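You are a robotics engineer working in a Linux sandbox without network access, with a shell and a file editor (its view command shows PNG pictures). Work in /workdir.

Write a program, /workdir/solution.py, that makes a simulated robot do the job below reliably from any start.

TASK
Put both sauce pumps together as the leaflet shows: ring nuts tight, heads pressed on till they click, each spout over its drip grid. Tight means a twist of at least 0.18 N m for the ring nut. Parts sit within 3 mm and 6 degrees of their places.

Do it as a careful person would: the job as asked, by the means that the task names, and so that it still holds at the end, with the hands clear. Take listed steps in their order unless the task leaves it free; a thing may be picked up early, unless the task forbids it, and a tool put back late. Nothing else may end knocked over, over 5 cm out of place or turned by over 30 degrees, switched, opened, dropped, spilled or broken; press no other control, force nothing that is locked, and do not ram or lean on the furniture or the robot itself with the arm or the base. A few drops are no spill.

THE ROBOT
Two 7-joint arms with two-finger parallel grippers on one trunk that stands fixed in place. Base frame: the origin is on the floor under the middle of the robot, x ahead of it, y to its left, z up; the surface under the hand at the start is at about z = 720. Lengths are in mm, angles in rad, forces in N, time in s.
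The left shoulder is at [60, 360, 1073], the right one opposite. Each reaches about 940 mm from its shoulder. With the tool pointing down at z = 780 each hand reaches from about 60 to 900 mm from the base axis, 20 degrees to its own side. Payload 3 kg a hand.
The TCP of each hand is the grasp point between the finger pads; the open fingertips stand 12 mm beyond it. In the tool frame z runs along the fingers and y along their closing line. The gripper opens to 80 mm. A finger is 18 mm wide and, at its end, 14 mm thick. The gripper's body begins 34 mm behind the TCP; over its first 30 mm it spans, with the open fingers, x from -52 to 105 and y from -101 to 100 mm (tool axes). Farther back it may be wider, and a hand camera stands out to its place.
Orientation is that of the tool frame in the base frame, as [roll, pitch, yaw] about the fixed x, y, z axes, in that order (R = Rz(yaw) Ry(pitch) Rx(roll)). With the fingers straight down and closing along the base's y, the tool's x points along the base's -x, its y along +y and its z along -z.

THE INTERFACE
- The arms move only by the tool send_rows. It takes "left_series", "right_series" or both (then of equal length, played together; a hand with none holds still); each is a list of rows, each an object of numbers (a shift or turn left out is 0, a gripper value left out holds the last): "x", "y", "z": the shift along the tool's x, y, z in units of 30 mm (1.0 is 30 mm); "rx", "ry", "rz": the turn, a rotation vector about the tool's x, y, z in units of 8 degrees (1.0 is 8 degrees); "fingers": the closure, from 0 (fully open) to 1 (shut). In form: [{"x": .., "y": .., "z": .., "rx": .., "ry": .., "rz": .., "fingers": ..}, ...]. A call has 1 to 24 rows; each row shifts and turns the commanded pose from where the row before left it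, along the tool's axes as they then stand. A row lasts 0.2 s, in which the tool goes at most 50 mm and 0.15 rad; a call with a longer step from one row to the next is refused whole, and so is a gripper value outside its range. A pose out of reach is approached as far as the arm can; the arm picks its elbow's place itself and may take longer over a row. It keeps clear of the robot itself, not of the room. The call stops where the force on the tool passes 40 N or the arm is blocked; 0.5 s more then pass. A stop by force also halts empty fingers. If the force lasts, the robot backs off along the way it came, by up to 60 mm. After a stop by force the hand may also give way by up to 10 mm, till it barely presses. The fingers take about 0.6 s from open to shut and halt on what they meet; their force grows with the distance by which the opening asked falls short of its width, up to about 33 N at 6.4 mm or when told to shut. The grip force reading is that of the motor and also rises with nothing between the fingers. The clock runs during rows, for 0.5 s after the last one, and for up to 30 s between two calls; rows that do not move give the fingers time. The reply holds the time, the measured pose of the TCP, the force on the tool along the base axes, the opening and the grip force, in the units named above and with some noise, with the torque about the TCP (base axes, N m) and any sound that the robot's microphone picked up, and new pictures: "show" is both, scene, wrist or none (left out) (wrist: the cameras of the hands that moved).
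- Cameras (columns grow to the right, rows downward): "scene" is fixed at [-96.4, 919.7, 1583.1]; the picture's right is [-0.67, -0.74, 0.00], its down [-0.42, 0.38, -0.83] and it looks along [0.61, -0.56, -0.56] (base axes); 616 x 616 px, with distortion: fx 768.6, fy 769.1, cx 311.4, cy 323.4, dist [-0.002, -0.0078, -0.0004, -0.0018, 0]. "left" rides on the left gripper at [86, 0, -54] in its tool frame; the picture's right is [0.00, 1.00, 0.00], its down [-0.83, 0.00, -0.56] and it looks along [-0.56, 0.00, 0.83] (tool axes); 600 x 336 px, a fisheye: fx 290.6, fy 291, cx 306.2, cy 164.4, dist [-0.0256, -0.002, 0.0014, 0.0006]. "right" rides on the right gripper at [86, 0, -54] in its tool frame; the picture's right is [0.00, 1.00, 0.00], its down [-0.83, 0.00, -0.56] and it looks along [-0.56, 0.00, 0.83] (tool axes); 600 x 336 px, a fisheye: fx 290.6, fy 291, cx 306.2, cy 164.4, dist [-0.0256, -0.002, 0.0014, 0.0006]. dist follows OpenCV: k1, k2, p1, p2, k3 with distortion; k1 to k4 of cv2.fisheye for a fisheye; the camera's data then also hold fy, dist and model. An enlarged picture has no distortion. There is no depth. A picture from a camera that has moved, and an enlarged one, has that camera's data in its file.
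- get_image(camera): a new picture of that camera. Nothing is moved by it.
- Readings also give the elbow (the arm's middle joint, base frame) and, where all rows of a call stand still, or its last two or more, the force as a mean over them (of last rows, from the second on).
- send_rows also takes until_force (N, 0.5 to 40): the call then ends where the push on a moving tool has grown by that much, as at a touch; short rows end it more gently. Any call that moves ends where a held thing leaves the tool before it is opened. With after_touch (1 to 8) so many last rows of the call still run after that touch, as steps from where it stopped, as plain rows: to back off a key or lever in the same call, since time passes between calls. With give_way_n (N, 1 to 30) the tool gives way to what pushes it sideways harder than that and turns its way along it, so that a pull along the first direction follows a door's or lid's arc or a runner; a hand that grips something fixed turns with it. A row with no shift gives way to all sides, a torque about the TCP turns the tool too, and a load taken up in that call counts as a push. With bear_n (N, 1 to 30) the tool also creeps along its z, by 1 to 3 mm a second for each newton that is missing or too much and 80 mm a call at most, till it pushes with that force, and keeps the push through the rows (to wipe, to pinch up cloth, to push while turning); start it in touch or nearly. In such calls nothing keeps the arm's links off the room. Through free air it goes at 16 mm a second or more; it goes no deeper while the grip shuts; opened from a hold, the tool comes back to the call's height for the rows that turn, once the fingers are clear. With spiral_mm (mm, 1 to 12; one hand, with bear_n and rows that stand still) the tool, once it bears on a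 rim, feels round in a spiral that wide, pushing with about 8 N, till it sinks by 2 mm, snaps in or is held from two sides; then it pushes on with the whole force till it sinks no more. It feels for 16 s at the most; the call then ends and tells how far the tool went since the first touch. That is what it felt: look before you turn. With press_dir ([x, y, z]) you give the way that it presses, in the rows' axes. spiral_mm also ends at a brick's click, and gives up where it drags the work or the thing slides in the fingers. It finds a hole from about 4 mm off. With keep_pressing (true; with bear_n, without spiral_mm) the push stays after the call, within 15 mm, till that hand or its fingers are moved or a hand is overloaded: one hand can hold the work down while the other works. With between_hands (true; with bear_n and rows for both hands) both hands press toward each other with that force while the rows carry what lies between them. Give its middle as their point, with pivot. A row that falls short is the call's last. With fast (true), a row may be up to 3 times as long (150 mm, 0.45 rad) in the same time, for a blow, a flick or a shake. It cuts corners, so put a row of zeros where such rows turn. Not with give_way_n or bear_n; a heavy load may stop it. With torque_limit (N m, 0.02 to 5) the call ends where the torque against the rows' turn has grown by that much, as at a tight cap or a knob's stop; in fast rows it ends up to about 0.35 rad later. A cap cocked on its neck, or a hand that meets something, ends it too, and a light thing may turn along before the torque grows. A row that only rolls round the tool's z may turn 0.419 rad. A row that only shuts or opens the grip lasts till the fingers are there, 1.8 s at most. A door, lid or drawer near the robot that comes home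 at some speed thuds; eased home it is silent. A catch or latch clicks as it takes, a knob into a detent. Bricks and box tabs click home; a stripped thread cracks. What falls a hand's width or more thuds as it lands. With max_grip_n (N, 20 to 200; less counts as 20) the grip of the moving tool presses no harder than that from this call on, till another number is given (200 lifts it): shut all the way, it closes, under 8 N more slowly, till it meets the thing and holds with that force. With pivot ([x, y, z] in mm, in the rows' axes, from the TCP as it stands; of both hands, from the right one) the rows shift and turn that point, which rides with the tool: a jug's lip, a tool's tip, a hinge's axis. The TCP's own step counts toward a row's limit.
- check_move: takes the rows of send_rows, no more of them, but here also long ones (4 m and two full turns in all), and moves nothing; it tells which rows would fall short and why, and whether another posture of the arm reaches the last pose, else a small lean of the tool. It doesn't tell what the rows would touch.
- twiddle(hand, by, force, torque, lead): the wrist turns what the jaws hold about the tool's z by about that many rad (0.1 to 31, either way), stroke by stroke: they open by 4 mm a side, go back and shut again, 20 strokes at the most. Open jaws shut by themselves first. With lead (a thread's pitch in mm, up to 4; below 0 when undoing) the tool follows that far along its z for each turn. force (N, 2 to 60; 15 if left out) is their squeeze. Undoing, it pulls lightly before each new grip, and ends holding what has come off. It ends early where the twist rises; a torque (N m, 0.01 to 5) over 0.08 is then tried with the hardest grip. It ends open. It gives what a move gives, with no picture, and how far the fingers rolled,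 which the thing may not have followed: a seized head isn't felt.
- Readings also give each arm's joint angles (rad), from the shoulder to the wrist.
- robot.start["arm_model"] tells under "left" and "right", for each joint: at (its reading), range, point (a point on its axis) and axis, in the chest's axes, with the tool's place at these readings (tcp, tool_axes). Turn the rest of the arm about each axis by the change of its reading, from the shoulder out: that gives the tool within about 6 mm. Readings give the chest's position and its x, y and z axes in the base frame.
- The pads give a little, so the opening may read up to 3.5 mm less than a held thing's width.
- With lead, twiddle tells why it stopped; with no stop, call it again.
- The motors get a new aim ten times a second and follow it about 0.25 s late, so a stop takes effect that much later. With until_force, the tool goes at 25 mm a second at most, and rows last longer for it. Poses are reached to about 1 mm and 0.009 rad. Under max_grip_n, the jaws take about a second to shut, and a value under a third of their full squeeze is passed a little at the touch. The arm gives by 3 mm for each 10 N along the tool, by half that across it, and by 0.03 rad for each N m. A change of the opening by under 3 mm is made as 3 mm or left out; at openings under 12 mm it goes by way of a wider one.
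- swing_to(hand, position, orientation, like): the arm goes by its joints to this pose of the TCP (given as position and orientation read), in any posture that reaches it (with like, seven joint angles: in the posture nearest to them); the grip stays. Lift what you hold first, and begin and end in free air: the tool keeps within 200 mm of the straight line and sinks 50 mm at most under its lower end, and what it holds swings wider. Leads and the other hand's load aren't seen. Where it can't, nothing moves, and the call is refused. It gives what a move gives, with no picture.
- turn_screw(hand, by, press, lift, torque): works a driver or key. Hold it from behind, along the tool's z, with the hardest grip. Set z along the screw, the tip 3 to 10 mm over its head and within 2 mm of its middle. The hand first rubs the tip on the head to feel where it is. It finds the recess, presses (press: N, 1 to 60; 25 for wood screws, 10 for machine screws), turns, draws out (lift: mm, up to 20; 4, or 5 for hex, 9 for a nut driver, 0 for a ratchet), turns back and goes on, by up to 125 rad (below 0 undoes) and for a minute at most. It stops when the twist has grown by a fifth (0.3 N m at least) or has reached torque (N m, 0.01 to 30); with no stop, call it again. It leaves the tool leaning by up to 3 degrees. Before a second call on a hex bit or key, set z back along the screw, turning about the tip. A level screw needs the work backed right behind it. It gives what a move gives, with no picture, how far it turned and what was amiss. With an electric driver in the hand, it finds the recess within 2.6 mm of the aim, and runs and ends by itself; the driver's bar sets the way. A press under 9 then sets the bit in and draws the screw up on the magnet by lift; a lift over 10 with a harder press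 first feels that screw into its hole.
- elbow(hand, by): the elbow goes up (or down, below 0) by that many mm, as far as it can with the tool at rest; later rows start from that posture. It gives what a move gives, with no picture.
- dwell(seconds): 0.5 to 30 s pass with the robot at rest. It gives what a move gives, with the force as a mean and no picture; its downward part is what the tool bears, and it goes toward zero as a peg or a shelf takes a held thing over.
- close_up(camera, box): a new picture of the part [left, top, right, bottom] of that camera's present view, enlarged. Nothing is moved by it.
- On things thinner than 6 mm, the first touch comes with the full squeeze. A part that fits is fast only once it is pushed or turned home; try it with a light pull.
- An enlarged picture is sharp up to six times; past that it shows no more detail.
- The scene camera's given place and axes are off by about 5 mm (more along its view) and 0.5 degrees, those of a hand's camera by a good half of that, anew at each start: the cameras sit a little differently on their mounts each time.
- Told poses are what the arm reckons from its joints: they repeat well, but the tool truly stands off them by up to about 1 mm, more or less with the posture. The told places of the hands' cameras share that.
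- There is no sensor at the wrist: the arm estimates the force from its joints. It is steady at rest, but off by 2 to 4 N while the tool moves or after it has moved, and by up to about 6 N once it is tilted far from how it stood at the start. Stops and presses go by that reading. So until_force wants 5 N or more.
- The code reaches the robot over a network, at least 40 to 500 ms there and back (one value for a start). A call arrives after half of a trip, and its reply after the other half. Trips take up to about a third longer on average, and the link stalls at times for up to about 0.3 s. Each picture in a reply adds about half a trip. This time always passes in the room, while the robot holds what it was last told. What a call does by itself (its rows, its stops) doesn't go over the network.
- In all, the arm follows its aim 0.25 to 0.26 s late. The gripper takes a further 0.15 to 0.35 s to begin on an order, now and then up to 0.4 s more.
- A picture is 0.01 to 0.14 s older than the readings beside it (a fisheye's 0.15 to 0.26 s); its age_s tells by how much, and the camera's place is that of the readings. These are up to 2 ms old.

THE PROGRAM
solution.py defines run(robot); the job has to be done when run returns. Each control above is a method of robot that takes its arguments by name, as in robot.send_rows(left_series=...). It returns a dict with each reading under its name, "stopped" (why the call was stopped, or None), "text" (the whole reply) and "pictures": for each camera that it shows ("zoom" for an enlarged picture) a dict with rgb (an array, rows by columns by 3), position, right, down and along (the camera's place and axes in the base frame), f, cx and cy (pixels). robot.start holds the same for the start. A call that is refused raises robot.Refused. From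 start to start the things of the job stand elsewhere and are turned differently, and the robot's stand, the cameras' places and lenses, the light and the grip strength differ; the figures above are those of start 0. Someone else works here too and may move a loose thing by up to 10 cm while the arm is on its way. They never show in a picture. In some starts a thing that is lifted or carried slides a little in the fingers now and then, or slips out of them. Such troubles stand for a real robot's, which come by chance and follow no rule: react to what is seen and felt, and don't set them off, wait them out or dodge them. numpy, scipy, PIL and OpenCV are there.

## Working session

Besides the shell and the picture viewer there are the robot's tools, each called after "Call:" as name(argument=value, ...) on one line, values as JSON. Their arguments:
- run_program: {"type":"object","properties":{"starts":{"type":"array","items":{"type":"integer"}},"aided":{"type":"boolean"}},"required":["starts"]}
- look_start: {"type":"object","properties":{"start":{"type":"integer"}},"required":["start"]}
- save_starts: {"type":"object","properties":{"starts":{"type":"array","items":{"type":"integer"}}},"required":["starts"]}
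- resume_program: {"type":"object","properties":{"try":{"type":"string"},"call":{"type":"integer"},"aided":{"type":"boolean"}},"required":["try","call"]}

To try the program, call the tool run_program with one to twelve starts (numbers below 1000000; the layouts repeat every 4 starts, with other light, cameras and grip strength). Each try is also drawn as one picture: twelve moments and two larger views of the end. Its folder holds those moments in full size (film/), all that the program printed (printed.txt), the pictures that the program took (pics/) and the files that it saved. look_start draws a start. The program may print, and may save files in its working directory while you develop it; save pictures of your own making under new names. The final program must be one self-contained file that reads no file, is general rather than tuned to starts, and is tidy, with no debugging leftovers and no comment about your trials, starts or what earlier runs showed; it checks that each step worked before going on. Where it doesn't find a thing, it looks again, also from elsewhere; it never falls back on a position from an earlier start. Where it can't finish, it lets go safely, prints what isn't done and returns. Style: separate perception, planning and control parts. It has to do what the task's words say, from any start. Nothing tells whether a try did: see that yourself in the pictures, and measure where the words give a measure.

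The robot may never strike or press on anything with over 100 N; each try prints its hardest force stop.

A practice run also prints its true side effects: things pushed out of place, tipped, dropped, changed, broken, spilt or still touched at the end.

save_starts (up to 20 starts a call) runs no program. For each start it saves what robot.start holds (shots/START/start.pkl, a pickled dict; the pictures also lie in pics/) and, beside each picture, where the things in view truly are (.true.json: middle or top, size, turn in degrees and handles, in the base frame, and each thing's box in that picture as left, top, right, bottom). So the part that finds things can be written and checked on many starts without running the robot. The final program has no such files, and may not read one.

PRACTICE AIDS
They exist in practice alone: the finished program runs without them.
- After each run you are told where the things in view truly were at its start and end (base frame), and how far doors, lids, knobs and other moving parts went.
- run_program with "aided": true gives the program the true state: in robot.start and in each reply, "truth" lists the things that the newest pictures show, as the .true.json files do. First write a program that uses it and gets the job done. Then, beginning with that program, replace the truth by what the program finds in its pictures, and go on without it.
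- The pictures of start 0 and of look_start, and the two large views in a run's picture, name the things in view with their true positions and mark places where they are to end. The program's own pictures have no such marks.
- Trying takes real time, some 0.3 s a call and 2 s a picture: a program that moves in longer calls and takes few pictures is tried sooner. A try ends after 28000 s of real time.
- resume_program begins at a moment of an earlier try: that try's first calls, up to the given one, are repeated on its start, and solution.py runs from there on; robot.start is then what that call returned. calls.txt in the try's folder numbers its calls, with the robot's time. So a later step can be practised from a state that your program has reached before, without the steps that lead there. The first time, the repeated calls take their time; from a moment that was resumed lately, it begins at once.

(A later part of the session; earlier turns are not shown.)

```bash
cd /workdir; cat src/a_geometry.py src/b_models.py
```

```text
import functools
import itertools
import math
from collections import namedtuple
from dataclasses import dataclass

import cv2
import numpy as np
from scipy import ndimage
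from scipy.spatial.transform import Rotation

# ======================================================================================
# GEOMETRY
# ======================================================================================

UP = np.array([0.0, 0.0, 1.0])


def unit(vector):
    return vector / (np.sqrt(np.einsum("...i,...i", vector, vector))[..., None] + 1e-12)


def rotation(vector):
    """The matrix of a rotation vector (rad)."""
    return Rotation.from_rotvec(vector).as_matrix()


def rotation_vector(matrix):
    return Rotation.from_matrix(matrix).as_rotvec()


def about(axis, degrees):
    """The matrix of a turn about the x, y or z axis."""
    return rotation(np.eye(3)["xyz".index(axis)] * math.radians(degrees))


def wrap(degrees, period=360.0):
    return (degrees + period / 2) % period - period / 2


def swing(source, target):
    """The smallest rotation that takes one direction to another."""
    axis = np.cross(source, target)
    return rotation(unit(axis) * math.atan2(np.linalg.norm(axis), np.dot(source, target)))


class Pose:
    """A rigid placement: position p and rotation matrix R."""

    def __init__(self, p=(0, 0, 0), R=None):
        self.p = np.array(p, float)
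        self.R = np.eye(3) if R is None else np.array(R, float)

    def __matmul__(self, other):
        return Pose(self.p + self.R @ other.p, self.R @ other.R)

    def inverse(self):
        return Pose(-self.R.T @ self.p, self.R.T)

    def apply(self, points):
        return np.asarray(points, float) @ self.R.T + self.p

    def local(self, points):
        return (np.asarray(points, float) - self.p) @ self.R

    def shifted(self, shift):
        return Pose(self.p + shift, self.R)

    def raised(self, height):
        return self.shifted(UP * height)

    def at_height(self, height):
        return self.raised(height - self.p[2])

    def turned(self, matrix, pivot):
        return Pose(pivot + matrix @ (self.p - pivot), matrix @ self.R)

    def towards(self, other, share):
        turn = rotation_vector(self.R.T @ other.R)
        return Pose(self.p + share * (other.p - self.p), self.R @ rotation(share * turn))

    def distance(self, other):
        return float(np.linalg.norm(self.p - other.p))

    def angle(self, other):
        return math.degrees(np.linalg.norm(rotation_vector(self.R.T @ other.R)))

    @property
    def axis(self):
        return self.R[:, 2]

    @property
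    def yaw(self):
        return math.degrees(math.atan2(self.R[1, 0], self.R[0, 0]))

    @property
    def lean(self):
        return math.degrees(math.acos(np.clip(self.R[2, 2], -1, 1)))


class Box:
    """A solid block, given by its spans along x, y and z."""

    def __init__(self, x, y, z):
        self.low, self.high = np.sort(np.array([x, y, z], float), axis=1).T

    def distance(self, points):
        beyond = np.maximum(self.low - points, points - self.high)
        return np.linalg.norm(np.maximum(beyond, 0), axis=-1) + np.minimum(beyond.max(-1), 0)

    def blocks(self, points, rays):
        """Whether the rays from the points pass through the solid."""
        rays = np.where(np.abs(rays) < 1e-9, 1e-9, rays)
        a, b = (self.low + 0.1 - points) / rays, (self.high - 0.1 - points) / rays
        return np.maximum(a, b).min(-1) > np.maximum(np.minimum(a, b).max(-1), 0) + 0.1

    def skin(self, spacing):
        ticks = [np.linspace(a, b, int((b - a) / spacing) + 2) for a, b in zip(self.low, self.high)]
        grid = np.stack(np.meshgrid(*ticks), -1).reshape(-1, 3)
        return grid[self.distance(grid) > -1e-6]


class Tube:
    """A solid or bored cylinder along z."""

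    def __init__(self, radius, z, bore=0.0):
        self.radius, self.z, self.bore = radius, z, bore

    def distance(self, points):
        side = np.hypot(points[..., 0], points[..., 1]) - self.radius
        end = np.maximum(self.z[0] - points[..., 2], points[..., 2] - self.z[1])
        return np.hypot(np.maximum(side, 0), np.maximum(end, 0)) + np.minimum(np.maximum(side, end), 0)

    def blocks(self, points, rays):
        climb = np.where(np.abs(rays[:, 2]) < 1e-9, 1e-9, rays[:, 2])
        a, b = (self.z[0] + 0.1 - points[:, 2]) / climb, (self.z[1] - 0.1 - points[:, 2]) / climb
        first, last = np.maximum(np.minimum(a, b), 0), np.maximum(a, b)
        offset, flat = points[:, :2], rays[:, :2]
        speed = (flat ** 2).sum(1) + 1e-12
        nearest = -(offset * flat).sum(1) / speed
        miss = (offset ** 2).sum(1) - nearest ** 2 * speed

        def within(radius):
            half = np.sqrt(np.maximum(radius ** 2 - miss, 0) / speed)
            return np.maximum(np.minimum(last, nearest + half) - np.maximum(first, nearest - half), 0)

        return within(self.radius - 0.1) - within(self.bore + 0.1 if self.bore else 0) > 0.1

    def skin(self, spacing):
        heights = np.linspace(*self.z, int((self.z[1] - self.z[0]) / spacing) + 2)
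        hoops = [(self.radius, z) for z in heights]
        hoops += [(r, z) for z in self.z for r in np.arange(self.bore, self.radius - 1, spacing)]
        points = []
        for radius, z in hoops:
            count = int(2 * math.pi * radius / spacing) + (6 if radius else 1)
            angles = np.arange(count) * 2 * math.pi / count
            points.append(np.c_[radius * np.cos(angles), radius * np.sin(angles), np.full(count, z)])
        return np.vstack(points)


def along_line(start, end, spacing, weight):
    """Rows of a point, a tangent and a weight."""
    length = math.dist(start, end)
    count = max(int(length / spacing), 1)
    rows = np.empty((count, 7))
    rows[:, :3] = start + (np.arange(count)[:, None] + 0.5) / count * (end - start)
    rows[:, 3:6], rows[:, 6] = (end - start) / length, weight
    return rows


def along_ring(centre, radius, u, v, spacing, weight):
    count = max(int(2 * math.pi * radius / spacing), 12)
    angles = np.arange(count)[:, None] * 2 * math.pi / count
    cos, sin = np.cos(angles), np.sin(angles)
    return np.hstack([centre + radius * (cos * u + sin * v), cos * v - sin * u, np.full((count, 1), weight)])


def along_helix(radius, z, turns, spacing, weight):
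    length = 2 * math.pi * radius * (turns[1] - turns[0])
    count = int(length / spacing)
    angles, heights = 2 * math.pi * np.linspace(*turns, count), np.linspace(*z, count)
    cos, sin, same = np.cos(angles), np.sin(angles), np.ones(count)
    return np.c_[radius * cos, radius * sin, heights, -sin, cos, same * (z[1] - z[0]) / length, same * weight]


class Shape:
    """A rigid body: the solids that it fills and the edges that a camera sees of it."""

    def __init__(self, solids):
        self.solids = solids
        self.rings, self.walls, self.lines, self.spheres, self.wires = [], [], [], [], []
        self._skins, self._fixed_edges = {}, {}
        corners = self.skin(10.0)
        self.middle, self.height = (corners.min(0) + corners.max(0)) / 2, float(corners[:, 2].max())
        self.extent = float(np.linalg.norm(corners - self.middle, axis=1).max())

    def ring(self, radius, z, weight=1.0):
        self.rings.append((z * UP, radius, weight))
        return self

    def wall(self, radius, z, weight=1.0):
        self.walls.append((radius, z, weight))
        return self

    def line(self, start, end, weight=1.0):
        self.lines.append((np.array(start, float), np.array(end, float), weight))
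        return self

    def loop(self, corners, weight=1.0):
        for start, end in zip(corners, corners[1:] + corners[:1]):
            self.line(start, end, weight)
        return self

    def rectangle(self, x, y, z, weight=1.0):
        return self.loop([(x[0], y[0], z), (x[1], y[0], z), (x[1], y[1], z), (x[0], y[1], z)], weight)

    def sphere(self, radius, z):
        self.spheres.append((z * UP, radius))
        return self

    def wire(self, radius, z, turns, weight=1.0, thickness=1.9):
        """A wire wound about the z axis, from one height and count of turns to another."""
        self.wires.append((radius, z, turns, thickness, weight))
        return self

    def distance(self, points):
        return np.min([solid.distance(points) for solid in self.solids], axis=0)

    def blocks(self, points, eye):
        """Which of the points the body hides from the eye."""
        rays, offset = unit(eye - points), self.middle - eye
        if offset @ offset - ((rays @ offset) ** 2).max() > self.extent ** 2:
            return np.zeros(len(points), bool)
        return np.any([solid.blocks(points, rays) for solid in self.solids], axis=0)

    def skin(self, spacing=5.0):
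        """Points on the body's outer surface."""
        if spacing not in self._skins:
            points = np.vstack([solid.skin(spacing) for solid in self.solids])
            self._skins[spacing] = points[self.distance(points) > -0.3]
        return self._skins[spacing]

    def edges(self, eye, spacing):
        """Points, tangents and weights of the edges, with the outlines as they fall for this eye."""
        spacing = 1.25 ** round(math.log(spacing, 1.25))
        if spacing not in self._fixed_edges:
            pieces = [along_ring(centre, radius, *np.eye(3)[:2], spacing, weight) for centre, radius, weight in self.rings]
            pieces += [along_line(start, end, spacing, weight) for start, end, weight in self.lines]
            self._fixed_edges[spacing] = [np.vstack(pieces)] if pieces else []
        pieces = list(self._fixed_edges[spacing])
        for radius, z, weight in self.walls:
            spread = math.acos(min(radius / (math.hypot(*eye[:2]) + 1e-9), 1))
            for angle in math.atan2(eye[1], eye[0]) + np.array([-spread, spread]):
                foot = radius * np.array([math.cos(angle), math.sin(angle), 0])
                pieces.append(along_line(foot + z[0] * UP, foot + z[1] * UP, spacing, weight))
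        for centre, radius in self.spheres:
            sight, share = unit(eye - centre), radius / np.linalg.norm(eye - centre)
            u = unit(np.cross(sight, [0.1, 1.0, 0.2]))
            pieces.append(along_ring(centre + sight * radius * share, radius * math.sqrt(1 - share ** 2),
                                     u, np.cross(sight, u), spacing, 1.0))
        for radius, z, turns, thickness, weight in self.wires:
            core = along_helix(radius, z, turns, spacing, weight)
            across = np.zeros_like(core)
            across[:, :3] = unit(np.cross(core[:, 3:6], eye - core[:, :3])) * thickness / 2
            pieces += [core + across, core - across]
        edges = np.vstack(pieces)
        return edges[:, :3], edges[:, 3:6], edges[:, 6]


# ======================================================================================
# MODELS: the station, the parts and the hand. Each part's frame is under its middle.
# ======================================================================================

WELL_X, WELL_Y, STATION_TOP = 29.0, 58.0, 92.0
SEAT_X, APRON_TOP = -58.0, 8.0
LABEL_X, LABEL_Z = -29.2, 60.3


def station_shape():
    front, back, apron, half, wall = -29, 87, -87, 116, 9
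    walls = [((front, front + wall), (-half, half)), ((back - wall, back), (-half, half)),
             ((front, back), (-wall, wall)), ((front, back), (half - wall, half)), ((front, back), (wall - half, -half))]
    shape = Shape([Box(x, y, (0, STATION_TOP)) for x, y in walls] + [Box((apron, back), (-half, half), (0, APRON_TOP))])
    shape.rectangle((front, back), (-half, half), STATION_TOP)
    shape.line((apron, -half, APRON_TOP), (apron, half, APRON_TOP), 0.5)
    for side in (-1, 1):
        shape.solids.append(Box((SEAT_X - 24, SEAT_X + 24), side * WELL_Y + np.array([-29, 29]), (APRON_TOP, 14)))
        shape.rectangle((front + wall, back - wall), (side * wall, side * (half - wall)), STATION_TOP)
        shape.line((apron, side * half, APRON_TOP), (front, side * half, APRON_TOP), 0.5)
        shape.line((front, side * half, APRON_TOP), (front, side * half, STATION_TOP))
        shape.loop([(LABEL_X, side * WELL_Y + y, LABEL_Z + z) for y, z in ((-45, -20), (45, -20), (45, 20), (-45, 20))])
    return shape


def grid_shape():
    shape = Shape([Box((-20, 20), (-25, 25), (0, 15))]).rectangle((-20, 20), (-25, 25), 0.3)
    for x, y in itertools.product((-20, 20), (-25, 25)):
        shape.line((x, y, 0), (x, y, 15), 0.5).line((0, y, 15), (x, y, 15), 1.5)
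    for y, side in itertools.product(np.linspace(-23.05, 23.05, 8), (-1, 1)):
        shape.line((20 * side, y - 1.95, 15), (20 * side, y + 1.95, 15))
        shape.line((-20, y + 1.95 * side, 15), (20, y + 1.95 * side, 15), 0.3)
    return shape


def lid_shape():
    shape = Shape([Box((-55, 55), (-55, 55), (7, 10)), Box((-48, 48), (-48, 48), (0, 7)),
                   Tube(20.6, (10, 29.5), 16.5), Tube(20.6, (29.5, 31), 18)])
    shape.rectangle((-55, 55), (-55, 55), 10).rectangle((-55, 55), (-55, 55), 7, 0.5)
    return shape.ring(20.6, 31, 0.5).ring(18, 31, 0.5).ring(16.5, 29.5).ring(20.6, 10, 0.5).wall(20.6, (10, 19), 0.5)


def barrel_shape():
    shape = Shape([Tube(14.7, (0, 1.3)), Tube(16, (1.3, 80), 12.85), Tube(19.5, (80, 90.5), 12.85),
                   Tube(18.5, (90.5, 92), 14.35)])
    shape.ring(16, 1.3).wall(16, (1.3, 80)).ring(19.5, 80).wall(19.5, (80, 91))
    return shape.ring(19.5, 91).ring(18.5, 92, 0.5).ring(14.35, 92, 0.5).ring(12.85, 90.5)


def ball_shape():
    return Shape([Tube(5.6, (2.4, 13.6))]).sphere(7.9, 8)


def spring_shape():
    shape = Shape([Tube(11.7, (0, 47), 10.2), Tube(10.1, (47, 50), 10)]).wall(11.75, (3, 46))
    for z in range(8, 44, 5):
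        shape.ring(11.75, z, 0.15)
    return shape.wire(11, (48.7, 48.7), (0, 1)).ring(11.8, 0.7)


def coil_shape(phase):
    """The spring's wire, for one of the ways in which the spring may be turned."""
    shape = Shape([Tube(9, (0, 46))]).wire(11, (1, 1), (0, 1), 3).wire(11, (49, 49), (0, 1), 3)
    return shape.wire(11, (1, 49), (phase, phase + 9))


def plunger_shape():
    shape = Shape([Tube(12.5, (0, 11.5)), Tube(6, (11.5, 76.5)), Tube(4.5, (76.5, 78))])
    shape.ring(12.5, 0.4).ring(12.5, 11.5).wall(12.5, (0.4, 11.5)).ring(6, 11.5, 0.5).wall(6, (11.5, 76.5))
    return shape.ring(6, 76.5).ring(4.5, 78, 0.5)


def nut_shape():
    shape = Shape([Tube(26, (0, 24.5), 6.45), Tube(24.5, (24.5, 26), 7.55)]).ring(26, 0).wall(26, (0, 24.5))
    return shape.ring(26, 24.5).ring(24.5, 26, 0.5).ring(7.55, 26).ring(6.45, 24.9)


def collar_shape():
    shape = Shape([Tube(11, (0, 10.8), 6.35), Tube(10.8, (10.8, 12), 7.55)]).ring(11, 0.3).wall(11, (0.3, 11.7))
    return shape.ring(11, 11.8).ring(7.55, 12, 0.5).ring(6.35, 10.8)


def head_shape():
    shape = Shape([Tube(19, (0, 24.5)), Tube(17.5, (24.5, 26)), Box((0, 94), (-6, 6), (10, 20))])
    shape.ring(19, 0).wall(19, (0, 24.5)).ring(19, 24.5, 0.5).ring(17.5, 26, 0.5)
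    return shape.rectangle((0, 94), (-6, 6), 19.5).rectangle((0, 94), (-6, 6), 10.5)


def cross_of(x, y, z):
    return (x, 0, z), (-x, 0, z), (0, y, z), (0, -y, z)


@dataclass(eq=False)
class Kind:
    name: str
    shape: Shape
    tint: str           # its colour
    core: tuple         # points of it that show that colour from all sides
    period: int = 0     # the turn (degrees) after which it looks the same; 0 if it is round
    stand: float = 0    # how high above the mat it waits
    lying: float = 0    # its lean (degrees) when it has toppled, if it can; at a right angle, either end may be its top
    sure: float = 0.48  # the match of its edges above which it counts as seen
    floor: float = 0    # how far down on it the fingertips reach
    ledge: float = 9    # how far from a fingertip's middle that depth is measured
    widths: tuple = ()  # what the fingers span along its y and, if it has flat sides, along its x
    stroke: int = 0     # the turn (degrees) by which a hand screws it down at a time
    looks: tuple = ()   # finer shapes, of which one shows it as it is seen from close by

    def stances(self):
        """Its poses over a point of the ground: as it waits, and as it may end up after a fall."""
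        turn = about("y", self.lying)
        fallen = Pose([-(turn @ self.shape.middle)[0], 0, -(self.shape.skin() @ turn[2]).min()], turn)
        return [Pose(self.stand * UP)] + [Pose()] * bool(self.stand) + [fallen] * bool(self.lying)


SAUCE_TINTS = ("red", "yellow")
STATION = Kind("station", station_shape(), "sauce", period=360,
               core=tuple((LABEL_X, y, LABEL_Z + z) for y in (-92, 92, -24, 24) for z in (13, -13)))
GRID = Kind("drip grid", grid_shape(), "dark", cross_of(13, 17, 8), period=180, floor=4.5, widths=(50, 40))
LID = Kind("lid", lid_shape(), "dark", tuple(itertools.product((-44, 44, 0), (-44, 44), [9])), period=90,
           floor=12, widths=(41.2,))
BARREL = Kind("barrel", barrel_shape(), "not mat", (*cross_of(14, 14, 84), *cross_of(11, 11, 12)), lying=87.5,
              floor=81.5, widths=(39,))
BALL = Kind("ball", ball_shape(), "blue", ((0, 0, 8),), stand=7, floor=4.5, ledge=2, widths=(16,))
SPRING = Kind("spring", spring_shape(), "busy", ((0, 0, 25), (0, 0, 10), (0, 0, 40)), lying=90, sure=0.35,
              floor=32, widths=(24,), looks=tuple(coil_shape(phase / 8) for phase in range(8)))
NUT = Kind("ring nut", nut_shape(), "dark", cross_of(18, 18, 13), sure=0.55, floor=15, ledge=0, widths=(52,), stroke=80)
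COLLAR = Kind("portion collar", collar_shape(), "light", cross_of(9, 9, 11), lying=90, sure=0.55, floor=2.5, widths=(22,))
PLUNGERS = {tint: Kind(tint + " plunger", plunger_shape(), tint, ((0, 0, 6), (0, 0, 40), (0, 0, 70)), lying=95.7,
                       floor=54, widths=(12,)) for tint in SAUCE_TINTS}
HEADS = {tint: Kind(tint + " head", head_shape(), tint, ((80, 0, 15), (45, 0, 15), *cross_of(13, 13, 13)), period=360,
                    floor=5, widths=(38,)) for tint in SAUCE_TINTS}
INVENTORY = [(LID, 2), (BARREL, 2), (NUT, 2), (GRID, 2)] + [(kind, 1) for kind in (*HEADS.values(), *PLUNGERS.values())]
INVENTORY += [(BALL, 2), (COLLAR, 2), (SPRING, 2)]
TALLEST_PART = 92.0
BALL_CUP = Shape([Tube(15, (-7, -4)), Tube(8.5, (-4, 1.5))])
TOP_COIL = Shape([Tube(10.1, (47, 50), 10)]).wire(11, (48.7, 48.7), (0, 1))

FINGERTIP, FINGER_HALF_WIDTH, FULL_OPENING = 12.0, 9.0, 80.0
LENS = np.array([86.0, 0.0, -54.0])


@functools.lru_cache(maxsize=None)
def finger_shape(opening):
    """Both fingers in the tool's frame."""
    inner, across = opening / 2, (-FINGER_HALF_WIDTH, FINGER_HALF_WIDTH)
    return Shape([box for side in (-1, 1) for box in (
        Box(across, (side * inner, side * (inner + 15)), (-9, FINGERTIP)),
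        Box((-10.5, 10.5), (side * (inner + 3), side * (inner + 27)), (-34, -9)))])


def pad_shape(opening):
    """The edges of the finger pads that their own camera sees best."""
    shape = Shape([Box((-1, 1), (-1, 1), (20, 22))])
    for side in (-1, 1):
        inner, outer, back, rim = side * (opening / 2 + np.array([2.5, 7.0, 5.9, 9.2]))
        shape.line((9, rim, -6), (9, rim, 6)).line((8, back, -9), (-6, back, -9))
        shape.line((9, inner, 8), (9, outer, 8)).line((-9, inner, -6.6), (-9, outer, -6.6))
    return shape


PALM = Shape([Box((-18, 18), (-102, 102), (-50, -34)), Box((-25, 25), (-102, 102), (-75, -50)),
              Box((-32, 32), (-102, 102), (-105, -75)),
              Box((-52, -30), (-16, 16), (-85, -45)), Box((28, 80), (-12, 12), (-100, -70)),
              Box((74, 112), (-14, 14), (-84, -58)), Box((82, 101), (-14, 14), (-58, -47)), Tube(48, (-200, -105))])
```

```bash
cd /workdir; cat src/c_vision.py
```

```text
# ======================================================================================
# PERCEPTION 1: pictures, and fitting shapes to their edges
# ======================================================================================


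class Body:
    """Something with a shape and a pose."""

    def __init__(self, shape, pose):
        self.shape, self.pose = shape, pose

    @property
    def middle(self):
        return self.pose.apply(self.shape.middle)


def sample(image, pixels):
    """The image's values at an array of (column, row) places, interpolated."""
    flat = pixels.reshape(-1, 2).astype(np.float32)
    padded = np.zeros((-(-max(len(flat), 1) // 1024) * 1024, 2), np.float32)
    padded[:len(flat)] = flat
    values = cv2.remap(image, padded.reshape(-1, 1024, 2), None, cv2.INTER_LINEAR, borderMode=cv2.BORDER_REPLICATE)
    return values.reshape(len(padded), -1)[:len(flat)].reshape(pixels.shape[:-1] + image.shape[2:])


def camera_pose(picture):
    axes = np.array([picture["right"], picture["down"], picture["along"]], float).T
    return Pose(picture["position"], Rotation.from_matrix(axes).as_matrix())


class View:
    """A hand camera's enlarged picture and how points of the room fall in it.

    tool and opening are the hand's at that time; mount is the camera's offset from its usual place,
    in the tool's frame, shared by all views of that camera."""

    def __init__(self, picture, tool, opening, mount):
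        self.rgb = np.asarray(picture["rgb"])
        self.lens = Pose(LENS, tool.R.T @ camera_pose(picture).R)
        self.tool, self.mount, self.fingers = tool, mount, [Body(finger_shape(round(opening)), tool)]
        self.focal, self.centre = picture["f"], np.array([picture["cx"], picture["cy"]], float)
        self.size = np.array(self.rgb.shape[1::-1])
        self.tone = cv2.GaussianBlur(np.sqrt(self.rgb.astype(np.float32) / 255 + 0.01), (0, 0), 0.9)
        dx, dy = (cv2.Sobel(self.tone, cv2.CV_32F, *order, scale=0.125) for order in ((1, 0), (0, 1)))
        self.slant = cv2.GaussianBlur(np.dstack([(dx * dx - dy * dy).mean(2), 2 * (dx * dy).mean(2)]), (0, 0), 0.8)
        self.faint = max(3 * math.sqrt(np.percentile(np.linalg.norm(self.slant, axis=2), 35)), 0.003)
        self._fields, self._tints = {}, None

    @property
    def camera(self):
        return self.tool @ self.mount @ self.lens

    def project(self, points):
        local = self.camera.local(points)
        return self.centre + self.focal * local[..., :2] / np.maximum(local[..., 2:], 1.0)

    def inside(self, pixels, margin=3):
        columns, rows = pixels[..., 0], pixels[..., 1]
        return (columns >= margin) & (rows >= margin) & (columns < self.size[0] - margin) & (rows < self.size[1] - margin)

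    def scale(self, point):
        """Pixels to the millimetre at a point."""
        return self.focal / np.linalg.norm(point - self.camera.p)

    def sees(self, points, bodies):
        """Which of the points lie in the picture and behind none of the bodies."""
        eye = self.camera.p
        seen = self.inside(self.project(points))
        for body in list(bodies) + self.fingers:
            if seen.any():
                seen[seen] = ~body.shape.blocks(body.pose.local(points[seen]), body.pose.local(eye))
        return seen

    def edges(self, body, others, spacing):
        """The body's visible edge points, with their tangents and weights."""
        points, tangents, weights = body.shape.edges(body.pose.local(self.camera.p), spacing)
        points, tangents = body.pose.apply(points), tangents @ body.pose.R.T
        seen = self.sees(points, [body] + [other for other in others if other is not body])
        return points[seen], tangents[seen], weights[seen]

    def exposure(self, body, others):
        """The share of the body's edges on the camera's side that show in the picture."""
        eye = body.pose.local(self.camera.p)
        points = body.shape.edges(eye, 3.0)[0]
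        facing = body.pose.apply(points[~body.shape.blocks(points, eye)])
        return self.sees(facing, [other for other in others if other is not body]).mean()

    def normals(self, points, tangents):
        along = unit(self.project(points + 0.1 * tangents) - self.project(points))
        return np.stack([-along[..., 1], along[..., 0]], -1)

    def tint(self, name):
        """A map of the pixels that show the named colour."""
        if self._tints is None:
            red, green, blue = cv2.GaussianBlur(self.rgb, (0, 0), 1.0).astype(np.float32).transpose(2, 0, 1) + 8
            light = (red + green + blue) / 3
            mat = (blue > 1.25 * red) & (green > 1.12 * red) & (blue < 1.45 * green) & (light > 45)
            level = np.median(light[mat]) if mat.mean() > 0.03 else 0.6 * np.percentile(light, 90)
            grey = (blue < 1.25 * red) & (red < 1.35 * blue)
            sharp = (np.linalg.norm(self.slant, axis=2) > 0.012 ** 2).astype(np.float32)
            tints = {"mat": mat, "dark": (grey | (light < 40)) & (light < level), "not mat": ~mat,
                     "light": light > 1.25 * level, "blue": (blue > 1.45 * green) & (blue > 1.6 * red),
                     "red": (red > 1.7 * green) & (red > 1.6 * blue) & (green < 1.35 * blue),
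                     "yellow": (green > 1.5 * blue) & (green > 0.6 * red) & (red > green),
                     "busy": cv2.GaussianBlur(sharp, (0, 0), 3) > 0.45}
            tints["sauce"] = tints["red"] | tints["yellow"]
            tints["gaudy"] = ~mat & (np.maximum(red, green) > 1.35 * blue)
            self._tints = {key: mask.astype(np.uint8) for key, mask in tints.items()}
        return self._tints[name]

    def field(self, blur):
        """The direction of the edges at each pixel, as a doubled angle; faint edges give short vectors."""
        blur = max(round(blur * 2) / 2, 0.5)
        if blur not in self._fields:
            field = self.slant / (np.linalg.norm(self.slant, axis=2, keepdims=True) + self.faint ** 2)
            self._fields[blur] = cv2.GaussianBlur(field, (0, 0), blur) * math.sqrt(1 + (blur / 2.5) ** 2)
        return self._fields[blur]

    def agreement(self, points, tangents, shifts, blur):
        """For each shift of the edge points, how well each lies on an edge of its own direction."""
        normals = self.normals(points, tangents)
        doubled = np.c_[normals[:, 0] ** 2 - normals[:, 1] ** 2, 2 * normals[:, 0] * normals[:, 1]]
        pixels = self.project(points + shifts[:, None])
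        return np.einsum("sij,ij->si", sample(self.field(blur), pixels), doubled) * self.inside(pixels)

    def nearest_edges(self, pixels, normals, reach):
        """Along each normal, the offset of the likeliest edge within reach, and its strength (0 to 1)."""
        steps = np.arange(-math.ceil(reach) - 2, math.ceil(reach) + 2.1, 0.5)
        line = pixels[:, None] + steps[:, None] * normals[:, None]
        sideways = (normals[:, ::-1] * [1.5, -1.5])[:, None]
        tones = sum(sample(self.tone, line + k * sideways) for k in (-1, 0, 1)) / 3
        slope = np.sqrt(((tones[:, 2:] - tones[:, :-2]) ** 2).mean(-1))
        before, here, after, steps = slope[:, :-2], slope[:, 1:-1], slope[:, 2:], steps[2:-2]
        strength = here ** 2 / (here ** 2 + self.faint ** 2) * ((here >= before) & (here > after))
        best = np.argmax(strength * here ** 0.25 * np.exp(-(steps / reach) ** 2), axis=1)
        pick = np.arange(len(pixels)), best
        curve = np.minimum(before[pick] - 2 * here[pick] + after[pick], -1e-9)
        return steps[best] + 0.25 * np.clip((before[pick] - after[pick]) / curve, -2, 2), strength[pick]

    def misfit(self, body, others, reach):
        """The body's edge points, how far (mm) and which way each lies from the picture's edge, and how surely."""
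        points, tangents, weights = self.edges(body, others, max(4 / self.scale(body.middle), 0.6))
        if len(points) < 8:
            return np.zeros((0, 3)), np.zeros(0), np.zeros((0, 3)), np.zeros(0)
        pixels, normals = self.project(points), self.normals(points, tangents)
        slopes = np.stack([((self.project(points + 0.1 * e) - pixels) * normals).sum(1) for e in np.eye(3)], 1) / 0.1
        scale = np.linalg.norm(slopes, axis=1)
        reach_px = max(reach * np.median(scale), 1.5)
        offsets, strength = self.nearest_edges(pixels, normals, reach_px)
        trust = strength / (1 + (offsets / (0.4 * reach_px)) ** 2)
        return points, offsets / scale, slopes / scale[:, None], 0.2 * weights * trust / (0.1 ** 2 + (0.5 / scale) ** 2)


def tint_share(views, name, points, bodies=None):
    """For each point, the share of the views of it that show the named colour there (-1 if there is none)."""
    votes, count = np.zeros(len(points)), np.zeros(len(points))
    for view in views:
        pixels = view.project(points)
        seen = view.inside(pixels) if bodies is None else view.sees(points, bodies)
        votes += sample(view.tint(name), pixels) * seen
        count += seen
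    return np.where(count > 0, votes / np.maximum(count, 1), -1)


def leverage(points, directions, origin):
    """How a small shift and turn about origin move the points along the directions."""
    return np.c_[directions, np.cross(points - origin, directions)]


def nudged(pose, step, origin=None):
    return pose.turned(rotation(step[3:]), pose.p if origin is None else origin).shifted(step[:3])


def offset_from(anchor, pose):
    return np.r_[pose.p - anchor.p, rotation_vector(pose.R @ anchor.R.T)]


def stiffness(shifts, turns, axes=np.eye(3)):
    """The prior of a pose that may be off by these shifts (mm) and turns (degrees) in the given axes."""
    frame = np.kron(np.eye(2), axes)
    return frame @ np.diag(1 / np.r_[shifts, np.radians(turns)] ** 2) @ frame.T


def refine(body, views, others, prior, anchor=None, pivot=None, reaches=(1.2, 0.8, 0.5, 0.35, 0.3)):
    """Moves the body onto the edges in the views; the prior holds its point at pivot near the anchor."""
    anchor = anchor or body.pose
    handle = Pose(np.zeros(3) if pivot is None else anchor.local(pivot))
    for reach in reaches:
        origin = (body.pose @ handle).p
        matrix, pull = prior.copy(), -prior @ offset_from(anchor @ handle, body.pose @ handle)
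        for view in views:
            points, gaps, directions, precision = view.misfit(body, others, reach)
            rows = leverage(points, directions, origin)
            matrix += rows.T @ (rows * precision[:, None])
            pull += rows.T @ (gaps * precision)
        body.pose = nudged(body.pose, np.linalg.solve(matrix, pull), origin)


def lattice(*spans, step):
    """All shifts within the half spans along x, y and z."""
    ticks = [np.arange(-int(span / step), int(span / step) + 1) * step for span in spans]
    return np.stack(np.meshgrid(*ticks), -1).reshape(-1, 3)


def edge_scores(body, views, others, shifts, tolerance):
    """For each shift of the body, the mean agreement (up to 1) of its edges with the views."""
    total, weight = np.zeros(len(shifts)), 10.0
    for view in views:
        scale = view.scale(body.middle)
        points, tangents, weights = view.edges(body, others, max(5 / scale, 1.5))
        if len(points) >= 8:
            keep = slice(None, None, len(points) // (160 if len(shifts) > 1 else 1000) + 1)
            total += view.agreement(points[keep], tangents[keep], shifts, 0.5 * tolerance * scale) @ weights[keep]
            weight += weights[keep].sum()
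    return total / weight


def match(body, views, others):
    """How well the views bear out the body's pose."""
    return float(edge_scores(body, views, others, np.zeros((1, 3)), 0.3)[0])


def search(body, views, others, shifts, tolerance, turns=(np.eye(3),), pivot=None):
    """Puts the body at the best of the given shifts and turns, and returns its score."""
    pivot = body.pose.p if pivot is None else pivot
    trials = []
    for turn in turns:
        trial = Body(body.shape, body.pose.turned(turn, pivot))
        scores = edge_scores(trial, views, [other for other in others if other is not body], shifts, tolerance)
        trials.append((scores.max(), trial.pose.shifted(shifts[scores.argmax()])))
    score, body.pose = max(trials, key=lambda trial: trial[0])
    return float(score)
```

```bash
cd /workdir; cat src/d_scene.py
```

```text
# ======================================================================================
# PERCEPTION 2: finding the things on the bench and keeping track of them
# ======================================================================================

BENCH_AREA, BENCH_Z = ((540, -260), (1000, 660)), 722.0
MAP_ORIGIN, MAP_SIZE, MAP_CELL = np.array([380.0, -440.0]), (380, 620), 2.0
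CLUTTER_HEIGHT = 110.0
GOOD_MATCH, FIRM_MATCH = 0.4, 0.52


class Part(Body):
    """A thing of some kind. Once it is fitted, it has a seat in the station's frame and rides on the station."""

    def __init__(self, kind, pose):
        super().__init__(kind.shape, pose)
        self.kind, self.seat = kind, np.zeros(3) if kind is STATION else None

    @property
    def fitted(self):
        return self.seat is not None

    @property
    def upright(self):
        return self.pose.lean < 45

    @property
    def period(self):
        """The turn about the upright (degrees) after which it looks the same; 0 if any will do."""
        return self.kind.period if self.upright else 360

    @property
    def crown(self):
        """The point over its middle that is level with its top."""
        return np.append(self.middle[:2], self.outline()[:, 2].max())

    def outline(self, low=-np.inf):
        """Points of the room on the part, from a height of its own upwards."""
        skin = self.shape.skin(5.0)
        return self.pose.apply(skin[skin[:, 2] >= low])


def overlap(one, other):
    """Whether two bodies would fill the same room."""
    return any(b.shape.distance(b.pose.local(np.vstack([a.pose.apply(a.shape.skin(8.0)), a.middle]))).min() < -2.5
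               for a, b in ((one, other), (other, one)))


def yaw_step(kind):
    """A turn (degrees) that moves the kind's rim by a few millimetres."""
    return 270 / (kind.shape.extent + np.linalg.norm(kind.shape.middle[:2]))


def settle_on_edges(part, views, others, reach):
    """Fits a part that stands within reach of where it is thought to, and returns the match."""
    height = part.pose.p[2]
    for step in [step for step in (3.0, 1.0) if step < reach]:
        shares = np.arange(-2, 3) * step / 4 if part.period else [0]
        search(part, views, others, lattice(reach, reach, 0, step=step), step,
               [about("z", share * yaw_step(part.kind)) for share in shares], part.middle)
        reach = step + 1
    refine(part, views, others, stiffness((5, 5, 0.5), (0.02, 0.02, 5 if part.period else 0.02)), pivot=part.middle)
    score = match(part, views, others)
    part.pose = part.pose.at_height(height)
    return score


def sightings(kind, stance, views, others, places, tolerance=3.0):
    """Parts of this kind that the views show in that stance at any of the places, with their matches."""
    period, guesses = Part(kind, stance).period, []
    yaws = np.arange(0, period, 1.5 * yaw_step(kind)) if period else [0]
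    if round(stance.lean) == 90:
        yaws = yaws[np.abs(yaws - 180) <= 90]
    for other in others:
        places = places[other.shape.distance(other.pose.local(places + 5 * UP)) > 3]
    for pose in (Pose(R=about("z", yaw)) @ stance for yaw in yaws):
        left = places
        for point in pose.apply(kind.core):
            left = left[tint_share(views, kind.tint, left + point) > 0.3]
        tiles = np.unique(left // 60, axis=0, return_inverse=True)[1].ravel()
        for tile in (left[tiles == index] for index in np.unique(tiles)):
            guess = Part(kind, pose.shifted(tile.mean(0)))
            guesses.append((search(guess, views, [], tile - tile.mean(0), tolerance), guess))
    tried, found = [], []
    for _, guess in best_first(guesses):
        if len(tried) < 6 and not any(guess.pose.distance(pose) < 12 for pose in tried):
            if not any(overlap(guess, other) for other in others):
                tried.append(guess.pose)
                found.append((settle_on_edges(guess, views, others, 2 * tolerance), guess))
    return found


def best_first(found):
    return sorted(found, key=lambda pair: -pair[0])


def places_within(low, high, height, step=3.0):
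    return np.append((np.add(low, high)) / 2, height) + lattice(*np.subtract(high, low) / 2, 0, step=step)


def align_on_fingers(views, opening):
    """Shifts a camera's mount till the finger pads show where they are, and returns the match."""
    mount, shape = views[0].mount, pad_shape(opening)
    poses = [(view.tool, view.fingers) for view in views]
    for view in views:
        view.tool, view.fingers = Pose(), []
    pads = Body(shape, Pose())
    search(pads, views, [], lattice(12, 9, 12, step=0.75), 0.8)
    refine(pads, views, [], stiffness((9, 9, 9), (0.001,) * 3), reaches=(0.6, 0.4, 0.3))
    score = match(pads, views, [])
    for view, (tool, fingers) in zip(views, poses):
        view.tool, view.fingers = tool, fingers
    mount.p = mount.p - pads.pose.p
    return score


def calibrate(parts, views, anchors, reaches):
    """Fits the parts' places, the mat's height and the cameras' mounts to all views at once.

    anchors are pairs of a mount and the pose that it is held near."""
    mounts = [mount for mount, _ in anchors]
    slot = {id(item): slice(6 * index, 6 * index + 6) for index, item in enumerate(mounts + views + parts)}
    size = 6 * len(slot) + 1
    for reach in reaches:
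        matrix, pull = np.zeros((size, size)), np.zeros(size)
        priors = [(mount, stiffness((0.4,) * 3, (0.3,) * 3), offset_from(anchor, mount)) for mount, anchor in anchors]
        priors += [(view, stiffness((0.4,) * 3, (0.04,) * 3), offset_from(view.fingers[0].pose, view.tool)) for view in views]
        priors += [(part, stiffness((5, 5, 0.01), (0.001, 0.001, 5 if part.kind.period else 0.001)), np.zeros(6))
                   for part in parts]
        for item, prior, offset in priors:
            matrix[slot[id(item)], slot[id(item)]] += prior
            pull[slot[id(item)]] -= prior @ offset
        matrix[-1, -1] += 0.1
        for part, view in itertools.product(parts, views):
            points, gaps, directions, precision = view.misfit(part, parts, reach)
            by_hand = -leverage(points, directions, view.tool.p)
            rows = np.c_[leverage(points, directions, part.pose.p), by_hand,
                         by_hand @ np.kron(np.eye(2), view.tool.R), directions[:, 2]]
            columns = np.r_[slot[id(part)], slot[id(view)], slot[id(view.mount)], size - 1]
            matrix[np.ix_(columns, columns)] += rows.T @ (rows * precision[:, None])
            pull[columns] += rows.T @ (gaps * precision)
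        step = np.linalg.solve(matrix, pull)
        for mount in mounts:
            moved = nudged(mount, step[slot[id(mount)]])
            mount.p, mount.R = moved.p, moved.R
        for view in views:
            view.tool = nudged(view.tool, step[slot[id(view)]])
        for part in parts:
            part.pose = nudged(part.pose, step[slot[id(part)]]).raised(step[-1])


def map_cells(points):
    """The indices of the bench map's cells under the points."""
    cells = ((points[..., :2] - MAP_ORIGIN) / MAP_CELL + 0.5).astype(np.int32)
    return np.clip(cells[..., 0], 0, MAP_SIZE[0] - 1), np.clip(cells[..., 1], 0, MAP_SIZE[1] - 1)


def map_points(height):
    cells = np.indices(MAP_SIZE).reshape(2, -1).T
    return np.c_[MAP_ORIGIN + MAP_CELL * cells, np.full(len(cells), height)]


def map_ground(views, bodies, height):
    """The ground's heights without the known things: 0 on the bare mat, less beside it, a little more where
    something flat covers it, and much on coloured clutter beside it and on the leaflet's stand behind it."""
    points = map_points(height)
    coarse = points.reshape(*MAP_SIZE, 3)[::2, ::2]

    def shares(tint):
        share = tint_share(views, tint, coarse.reshape(-1, 3), bodies).reshape(coarse.shape[:2])
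        return np.kron(share, np.ones((2, 2)))

    mat, gaudy = shares("mat"), shares("gaudy")
    regions, _ = ndimage.label(ndimage.binary_opening(mat > 0.4, iterations=3))
    sizes = np.bincount(regions.ravel())[1:]
    cells = np.argwhere(np.isin(regions, 1 + np.flatnonzero(sizes > 0.1 * sizes.max())))
    outline = np.zeros(MAP_SIZE, np.uint8)
    cv2.fillConvexPoly(outline, cv2.boxPoints(cv2.minAreaRect(cells[:, ::-1].astype(np.float32))).astype(np.int32), 1)
    covered = ndimage.binary_opening((mat >= 0) & (mat < 0.3), iterations=3)
    ground = np.where(outline > 0, 0.5 * covered, -1.0)
    gaudy[:cells[:, 0].min()] = 0
    clutter = ndimage.binary_opening(gaudy > 0.5, iterations=4) & ~ndimage.binary_dilation(outline, iterations=10)
    ground[clutter] = CLUTTER_HEIGHT
    behind = (np.arange(MAP_SIZE[0]) - cells[:, 0].max()) * MAP_CELL - 45
    return np.where(behind[:, None] > 0, np.maximum(ground, 4 * behind[:, None]), ground)


class Scene:
    """What is known of the bench: the station, the parts, the cups in which the balls wait, and the ground.

    astray tells that the station may have been moved; mistaken are the parts that were not where they seemed to be;
    mishaps are the tool's poses at which something has gone wrong."""

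    def __init__(self):
        self.station, self.parts, self.cups, self.ground = None, [], [], None
        self.last_seen, self.astray, self.mistaken, self.mishaps = None, False, [], []

    @property
    def height(self):
        return BENCH_Z if self.station is None else self.station.pose.p[2]

    @property
    def area(self):
        """The corners of the mat with a border round it."""
        mat = MAP_ORIGIN + MAP_CELL * np.argwhere(self.ground == 0)
        return mat.min(0) - 25, mat.max(0) + 45

    def bodies(self, *without):
        return [body for body in [self.station] + self.parts + self.cups if body is not None and body not in without]

    def heights(self, bodies, ground):
        """A map of how high above the mat the bodies stand on that ground."""
        heights = ground.copy()
        for body in bodies:
            points = body.pose.apply(body.shape.skin(1.4))
            np.maximum.at(heights, map_cells(points), points[:, 2] - self.height)
        return heights

    def loose(self, kind):
        return [part for part in self.parts if part.kind is kind and not part.fitted]

    def missing(self):
        """The kinds of which not all are known, with how many."""
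        counts = [(kind, count - sum(part.kind is kind for part in self.parts)) for kind, count in INVENTORY]
        return [(STATION, 1)] * self.astray + [(kind, count) for kind, count in counts if count > 0]

    def forget(self, part):
        """Takes note that the station or a part has gone from its place."""
        self.last_seen = np.append(part.pose.p[:2], self.height)
        if part is self.station:
            self.astray = True
        else:
            self.parts.remove(part)
            self.mistaken.append(part)

    def plausible(self, part):
        """Whether a part is clear of the others, and not where one has seemed to be time and again."""
        doubts = sum(other.kind is part.kind and other.pose.distance(part.pose) < 8 for other in self.mistaken)
        return doubts < 3 and not any(overlap(part, other) for other in self.bodies())

    def find_station(self, views, low, high):
        loose = [part for part in self.parts if not part.fitted]
        found = best_first(sightings(STATION, Pose(), views, loose, places_within(low, high, self.height, 6.0), 5.0))
        if found and found[0][0] > GOOD_MATCH:
            self.station = self.station or found[0][1]
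            self.put(self.station, found[0][1].pose)
            self.astray = False

    def add_missing(self, views, low, high, fallen=True):
        """Adds whatever is still missing and shows in the views between two corners of the bench.

        Parts that may have fallen are also sought on their sides and on the station."""
        if self.astray:
            self.find_station(views, low, high)
        places = places_within(low, high, self.height)
        if fallen:
            ledges = self.heights([self.station] + [part for part in self.parts if part.fitted], np.zeros(MAP_SIZE))
            places[:, 2] += ledges[map_cells(places)]
            places = places[places[:, 2] < self.height + STATION_TOP + 8]
        for _ in range(0 if self.astray else 2):
            for kind, count in self.missing():
                stances = kind.stances if fallen else kind.stances[:1]
                found = [pair for stance in stances for pair in sightings(kind, stance, views, self.bodies(), places)]
                for score, part in best_first(found):
                    note("sighting", part, views[-1], self.bodies(), part.pose, score) if fallen and score > 0.3 else 0  #dev
                    if count and score > kind.sure and self.plausible(part):
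                        self.parts.append(part)
                        self.cups += [Body(BALL_CUP, part.pose)] * (abs(part.pose.p[2] - self.height - BALL.stand) < 0.5)
                        count -= 1

    def discover(self, views, anchors):
        """Finds the station and the parts in views of the whole bench, and calibrates the cameras on them."""
        if self.station is None:
            self.find_station(views, *BENCH_AREA)
            if self.station is None:
                return
            calibrate([self.station], views, anchors, (4, 3, 2, 1.5, 1))
            self.ground = map_ground(views, self.bodies(), self.height)
        self.add_missing(views, *self.area, fallen=False)
        calibrate([self.station] + self.parts, views, anchors, (1.5, 1, 0.8))
        self.ground = map_ground(views, self.bodies(), self.height)

    def label_tint(self, views, side):
        """The colour of the label on that side of the station."""
        points = self.station.pose.apply([(LABEL_X, side * WELL_Y + y, LABEL_Z + z) for y in (-30, 0, 30) for z in (-14, 14)])
        return max(SAUCE_TINTS, key=lambda tint: tint_share(views, tint, points).mean())

    def put(self, part, pose):
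        """Gives a part a new pose; all that is fitted to the station goes along with it."""
        motion = pose @ part.pose.inverse()
        for body in [part] + [other for other in self.parts if other.fitted and part is self.station]:
            body.pose = motion @ body.pose


# ======================================================================================
# PERCEPTION 3: close looks at parts in the hand and on the station
# ======================================================================================


def fit_held(body, view, others, reach, spin):
    """Fits a held body that may have slid and swung between the pads by up to reach, and returns the match."""
    tool, anchor = view.tool, body.pose
    axes = np.c_[np.cross(tool.R[:, 1], anchor.axis), tool.R[:, 1], anchor.axis]
    if not reach:
        refine(body, [view], others, stiffness((1.5, 0.7, 1.0), (0.3, 0.7, spin), axes), anchor, tool.p)
        return match(body, [view], others)
    for step in (3.0, 1.0):
        swings = np.arange(-int(reach / step), int(reach / step) + 1) * step / max(body.shape.extent * 1.5, 30)
        search(body, [view], others, lattice(reach, 1, reach, step=step) @ tool.R.T, step,
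               [rotation(tool.R[:, 1] * angle) for angle in swings], tool.p)
        reach = step + 0.1
    refine(body, [view], others, stiffness((8, 0.7, 8), (0.5, 10, 2 * spin), axes), anchor, tool.p, (0.8, 0.6, 0.4, 0.3, 0.3))
    return match(body, [view], others)


def find_in_hand(part, view, others, reach):
    """Fits a held part and returns the match. It counts as having slid only if the view is clear about that."""
    trials = []
    for shape, slide in itertools.product(part.kind.looks or [part.shape], (0, reach)):
        body = Body(shape, part.pose)
        score = fit_held(body, view, others, slide, 2 if part.kind.period else 0.01)
        if not slide or score > FIRM_MATCH:
            trials.append((score - 0.1 * bool(slide), body.pose))
    score, part.pose = max(trials, key=lambda trial: trial[0])
    return score


def refit(part, view, scene, reach):
    """The pose at which a view shows the station or a part fitted to it, within reach of the known one, and the match."""
    others, trials, step = scene.bodies(part), [], 1.2 if part.kind is STATION else 0.8
    prior = stiffness((reach / 2, reach / 2, 0.7), (0.02, 0.02, 60 / part.shape.extent if part.kind.period else 0.02))
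    for afar in {False, reach > 2}:
        probe = Body(part.shape, part.pose)
        if afar:
            search(probe, [view], others, lattice(reach, reach, 0, step=step), step)
        refine(probe, [view], others, prior, part.pose, reaches=(1.5 * step, step, 0.5, 0.35, 0.3))
        trials.append((match(probe, [view], others) - 0.03 * afar, probe.pose))
    score, pose = max(trials, key=lambda trial: trial[0])
    return pose, score


def find_near(part, place, view, others):
    """Fits a part that may be a centimetre off its place and askew, and returns the match."""
    trials, top = [], place.apply(part.shape.height * UP)
    for stages in ([(1.6, 0.8)], [(8, 1.6), (1.2, 0.6)]):
        part.pose = place
        for reach, step in stages:
            shares = np.arange(-3, 4) * step / 3 if part.period else [0]
            search(part, [view], others, lattice(reach, reach, reach, step=step), step,
                   [about("z", share * yaw_step(part.kind)) for share in shares])
        refine(part, [view], others, stiffness((3, 3, 3), (2, 2, 5 if part.period else 0.02)), place, top)
        trials.append((match(part, [view], others) - 0.03 * len(trials), part.pose))
    score, part.pose = max(trials, key=lambda trial: trial[0])
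    return score


def find_standing(part, view, others, reach):
    """Fits a part that stands on the mat, or else beside it or on its edge, and returns the match."""
    trials = [(settle_on_edges(part, [view], others, reach), part.pose)]
    if trials[0][0] < 0.7:
        trials.append((find_near(part, part.pose, view, others) - 0.15, part.pose))
    score, part.pose = max(trials, key=lambda trial: trial[0])
    return score


def sits_at(part, place, view):
    """Whether a part is at its place; a view tells less along its line of sight than across it."""
    top = part.shape.height * UP
    offset, sight = part.pose.apply(top) - place.apply(top), unit(part.middle - view.camera.p)
    along = offset @ sight
    note("offset", offset.round(1), "across %.1f along %.1f yaw %.1f lean %.1f" % (np.linalg.norm(offset - along * sight), along, wrap(part.pose.yaw - place.yaw), part.pose.lean))  #dev
    straight = abs(wrap(part.pose.yaw - place.yaw)) < 3 and part.pose.lean < 4
    return straight and np.linalg.norm(offset - along * sight) < 2.5 and abs(along) < 6


def holds_ball(barrel, view):
    """Whether the ball's blue shines on the wall of the barrel's bore."""

    def blueness(radius, height):
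        points = barrel.pose.apply(along_ring(height * UP, radius, *np.eye(3)[:2], 1.0, 1)[:, :3])
        colours = sample(view.rgb, view.project(points[view.sees(points, [barrel])])).sum(0, dtype=float) + 1
        return colours[2] / colours[0]

    note("blueness %.2f" % (blueness(12.6, 40) / blueness(16.5, 92)))  #dev
    return blueness(12.6, 40) > 1.15 * blueness(16.5, 92)


def holds_spring(barrel, place, view):
    """Whether the spring's top coil shows in the barrel's bore."""
    note("coil %.2f" % search(Body(TOP_COIL, place), [view], [barrel], lattice(1, 1, 6, step=0.5), 0.3))  #dev
    return search(Body(TOP_COIL, place), [view], [barrel], lattice(1, 1, 6, step=0.5), 0.3) > 0.55
```

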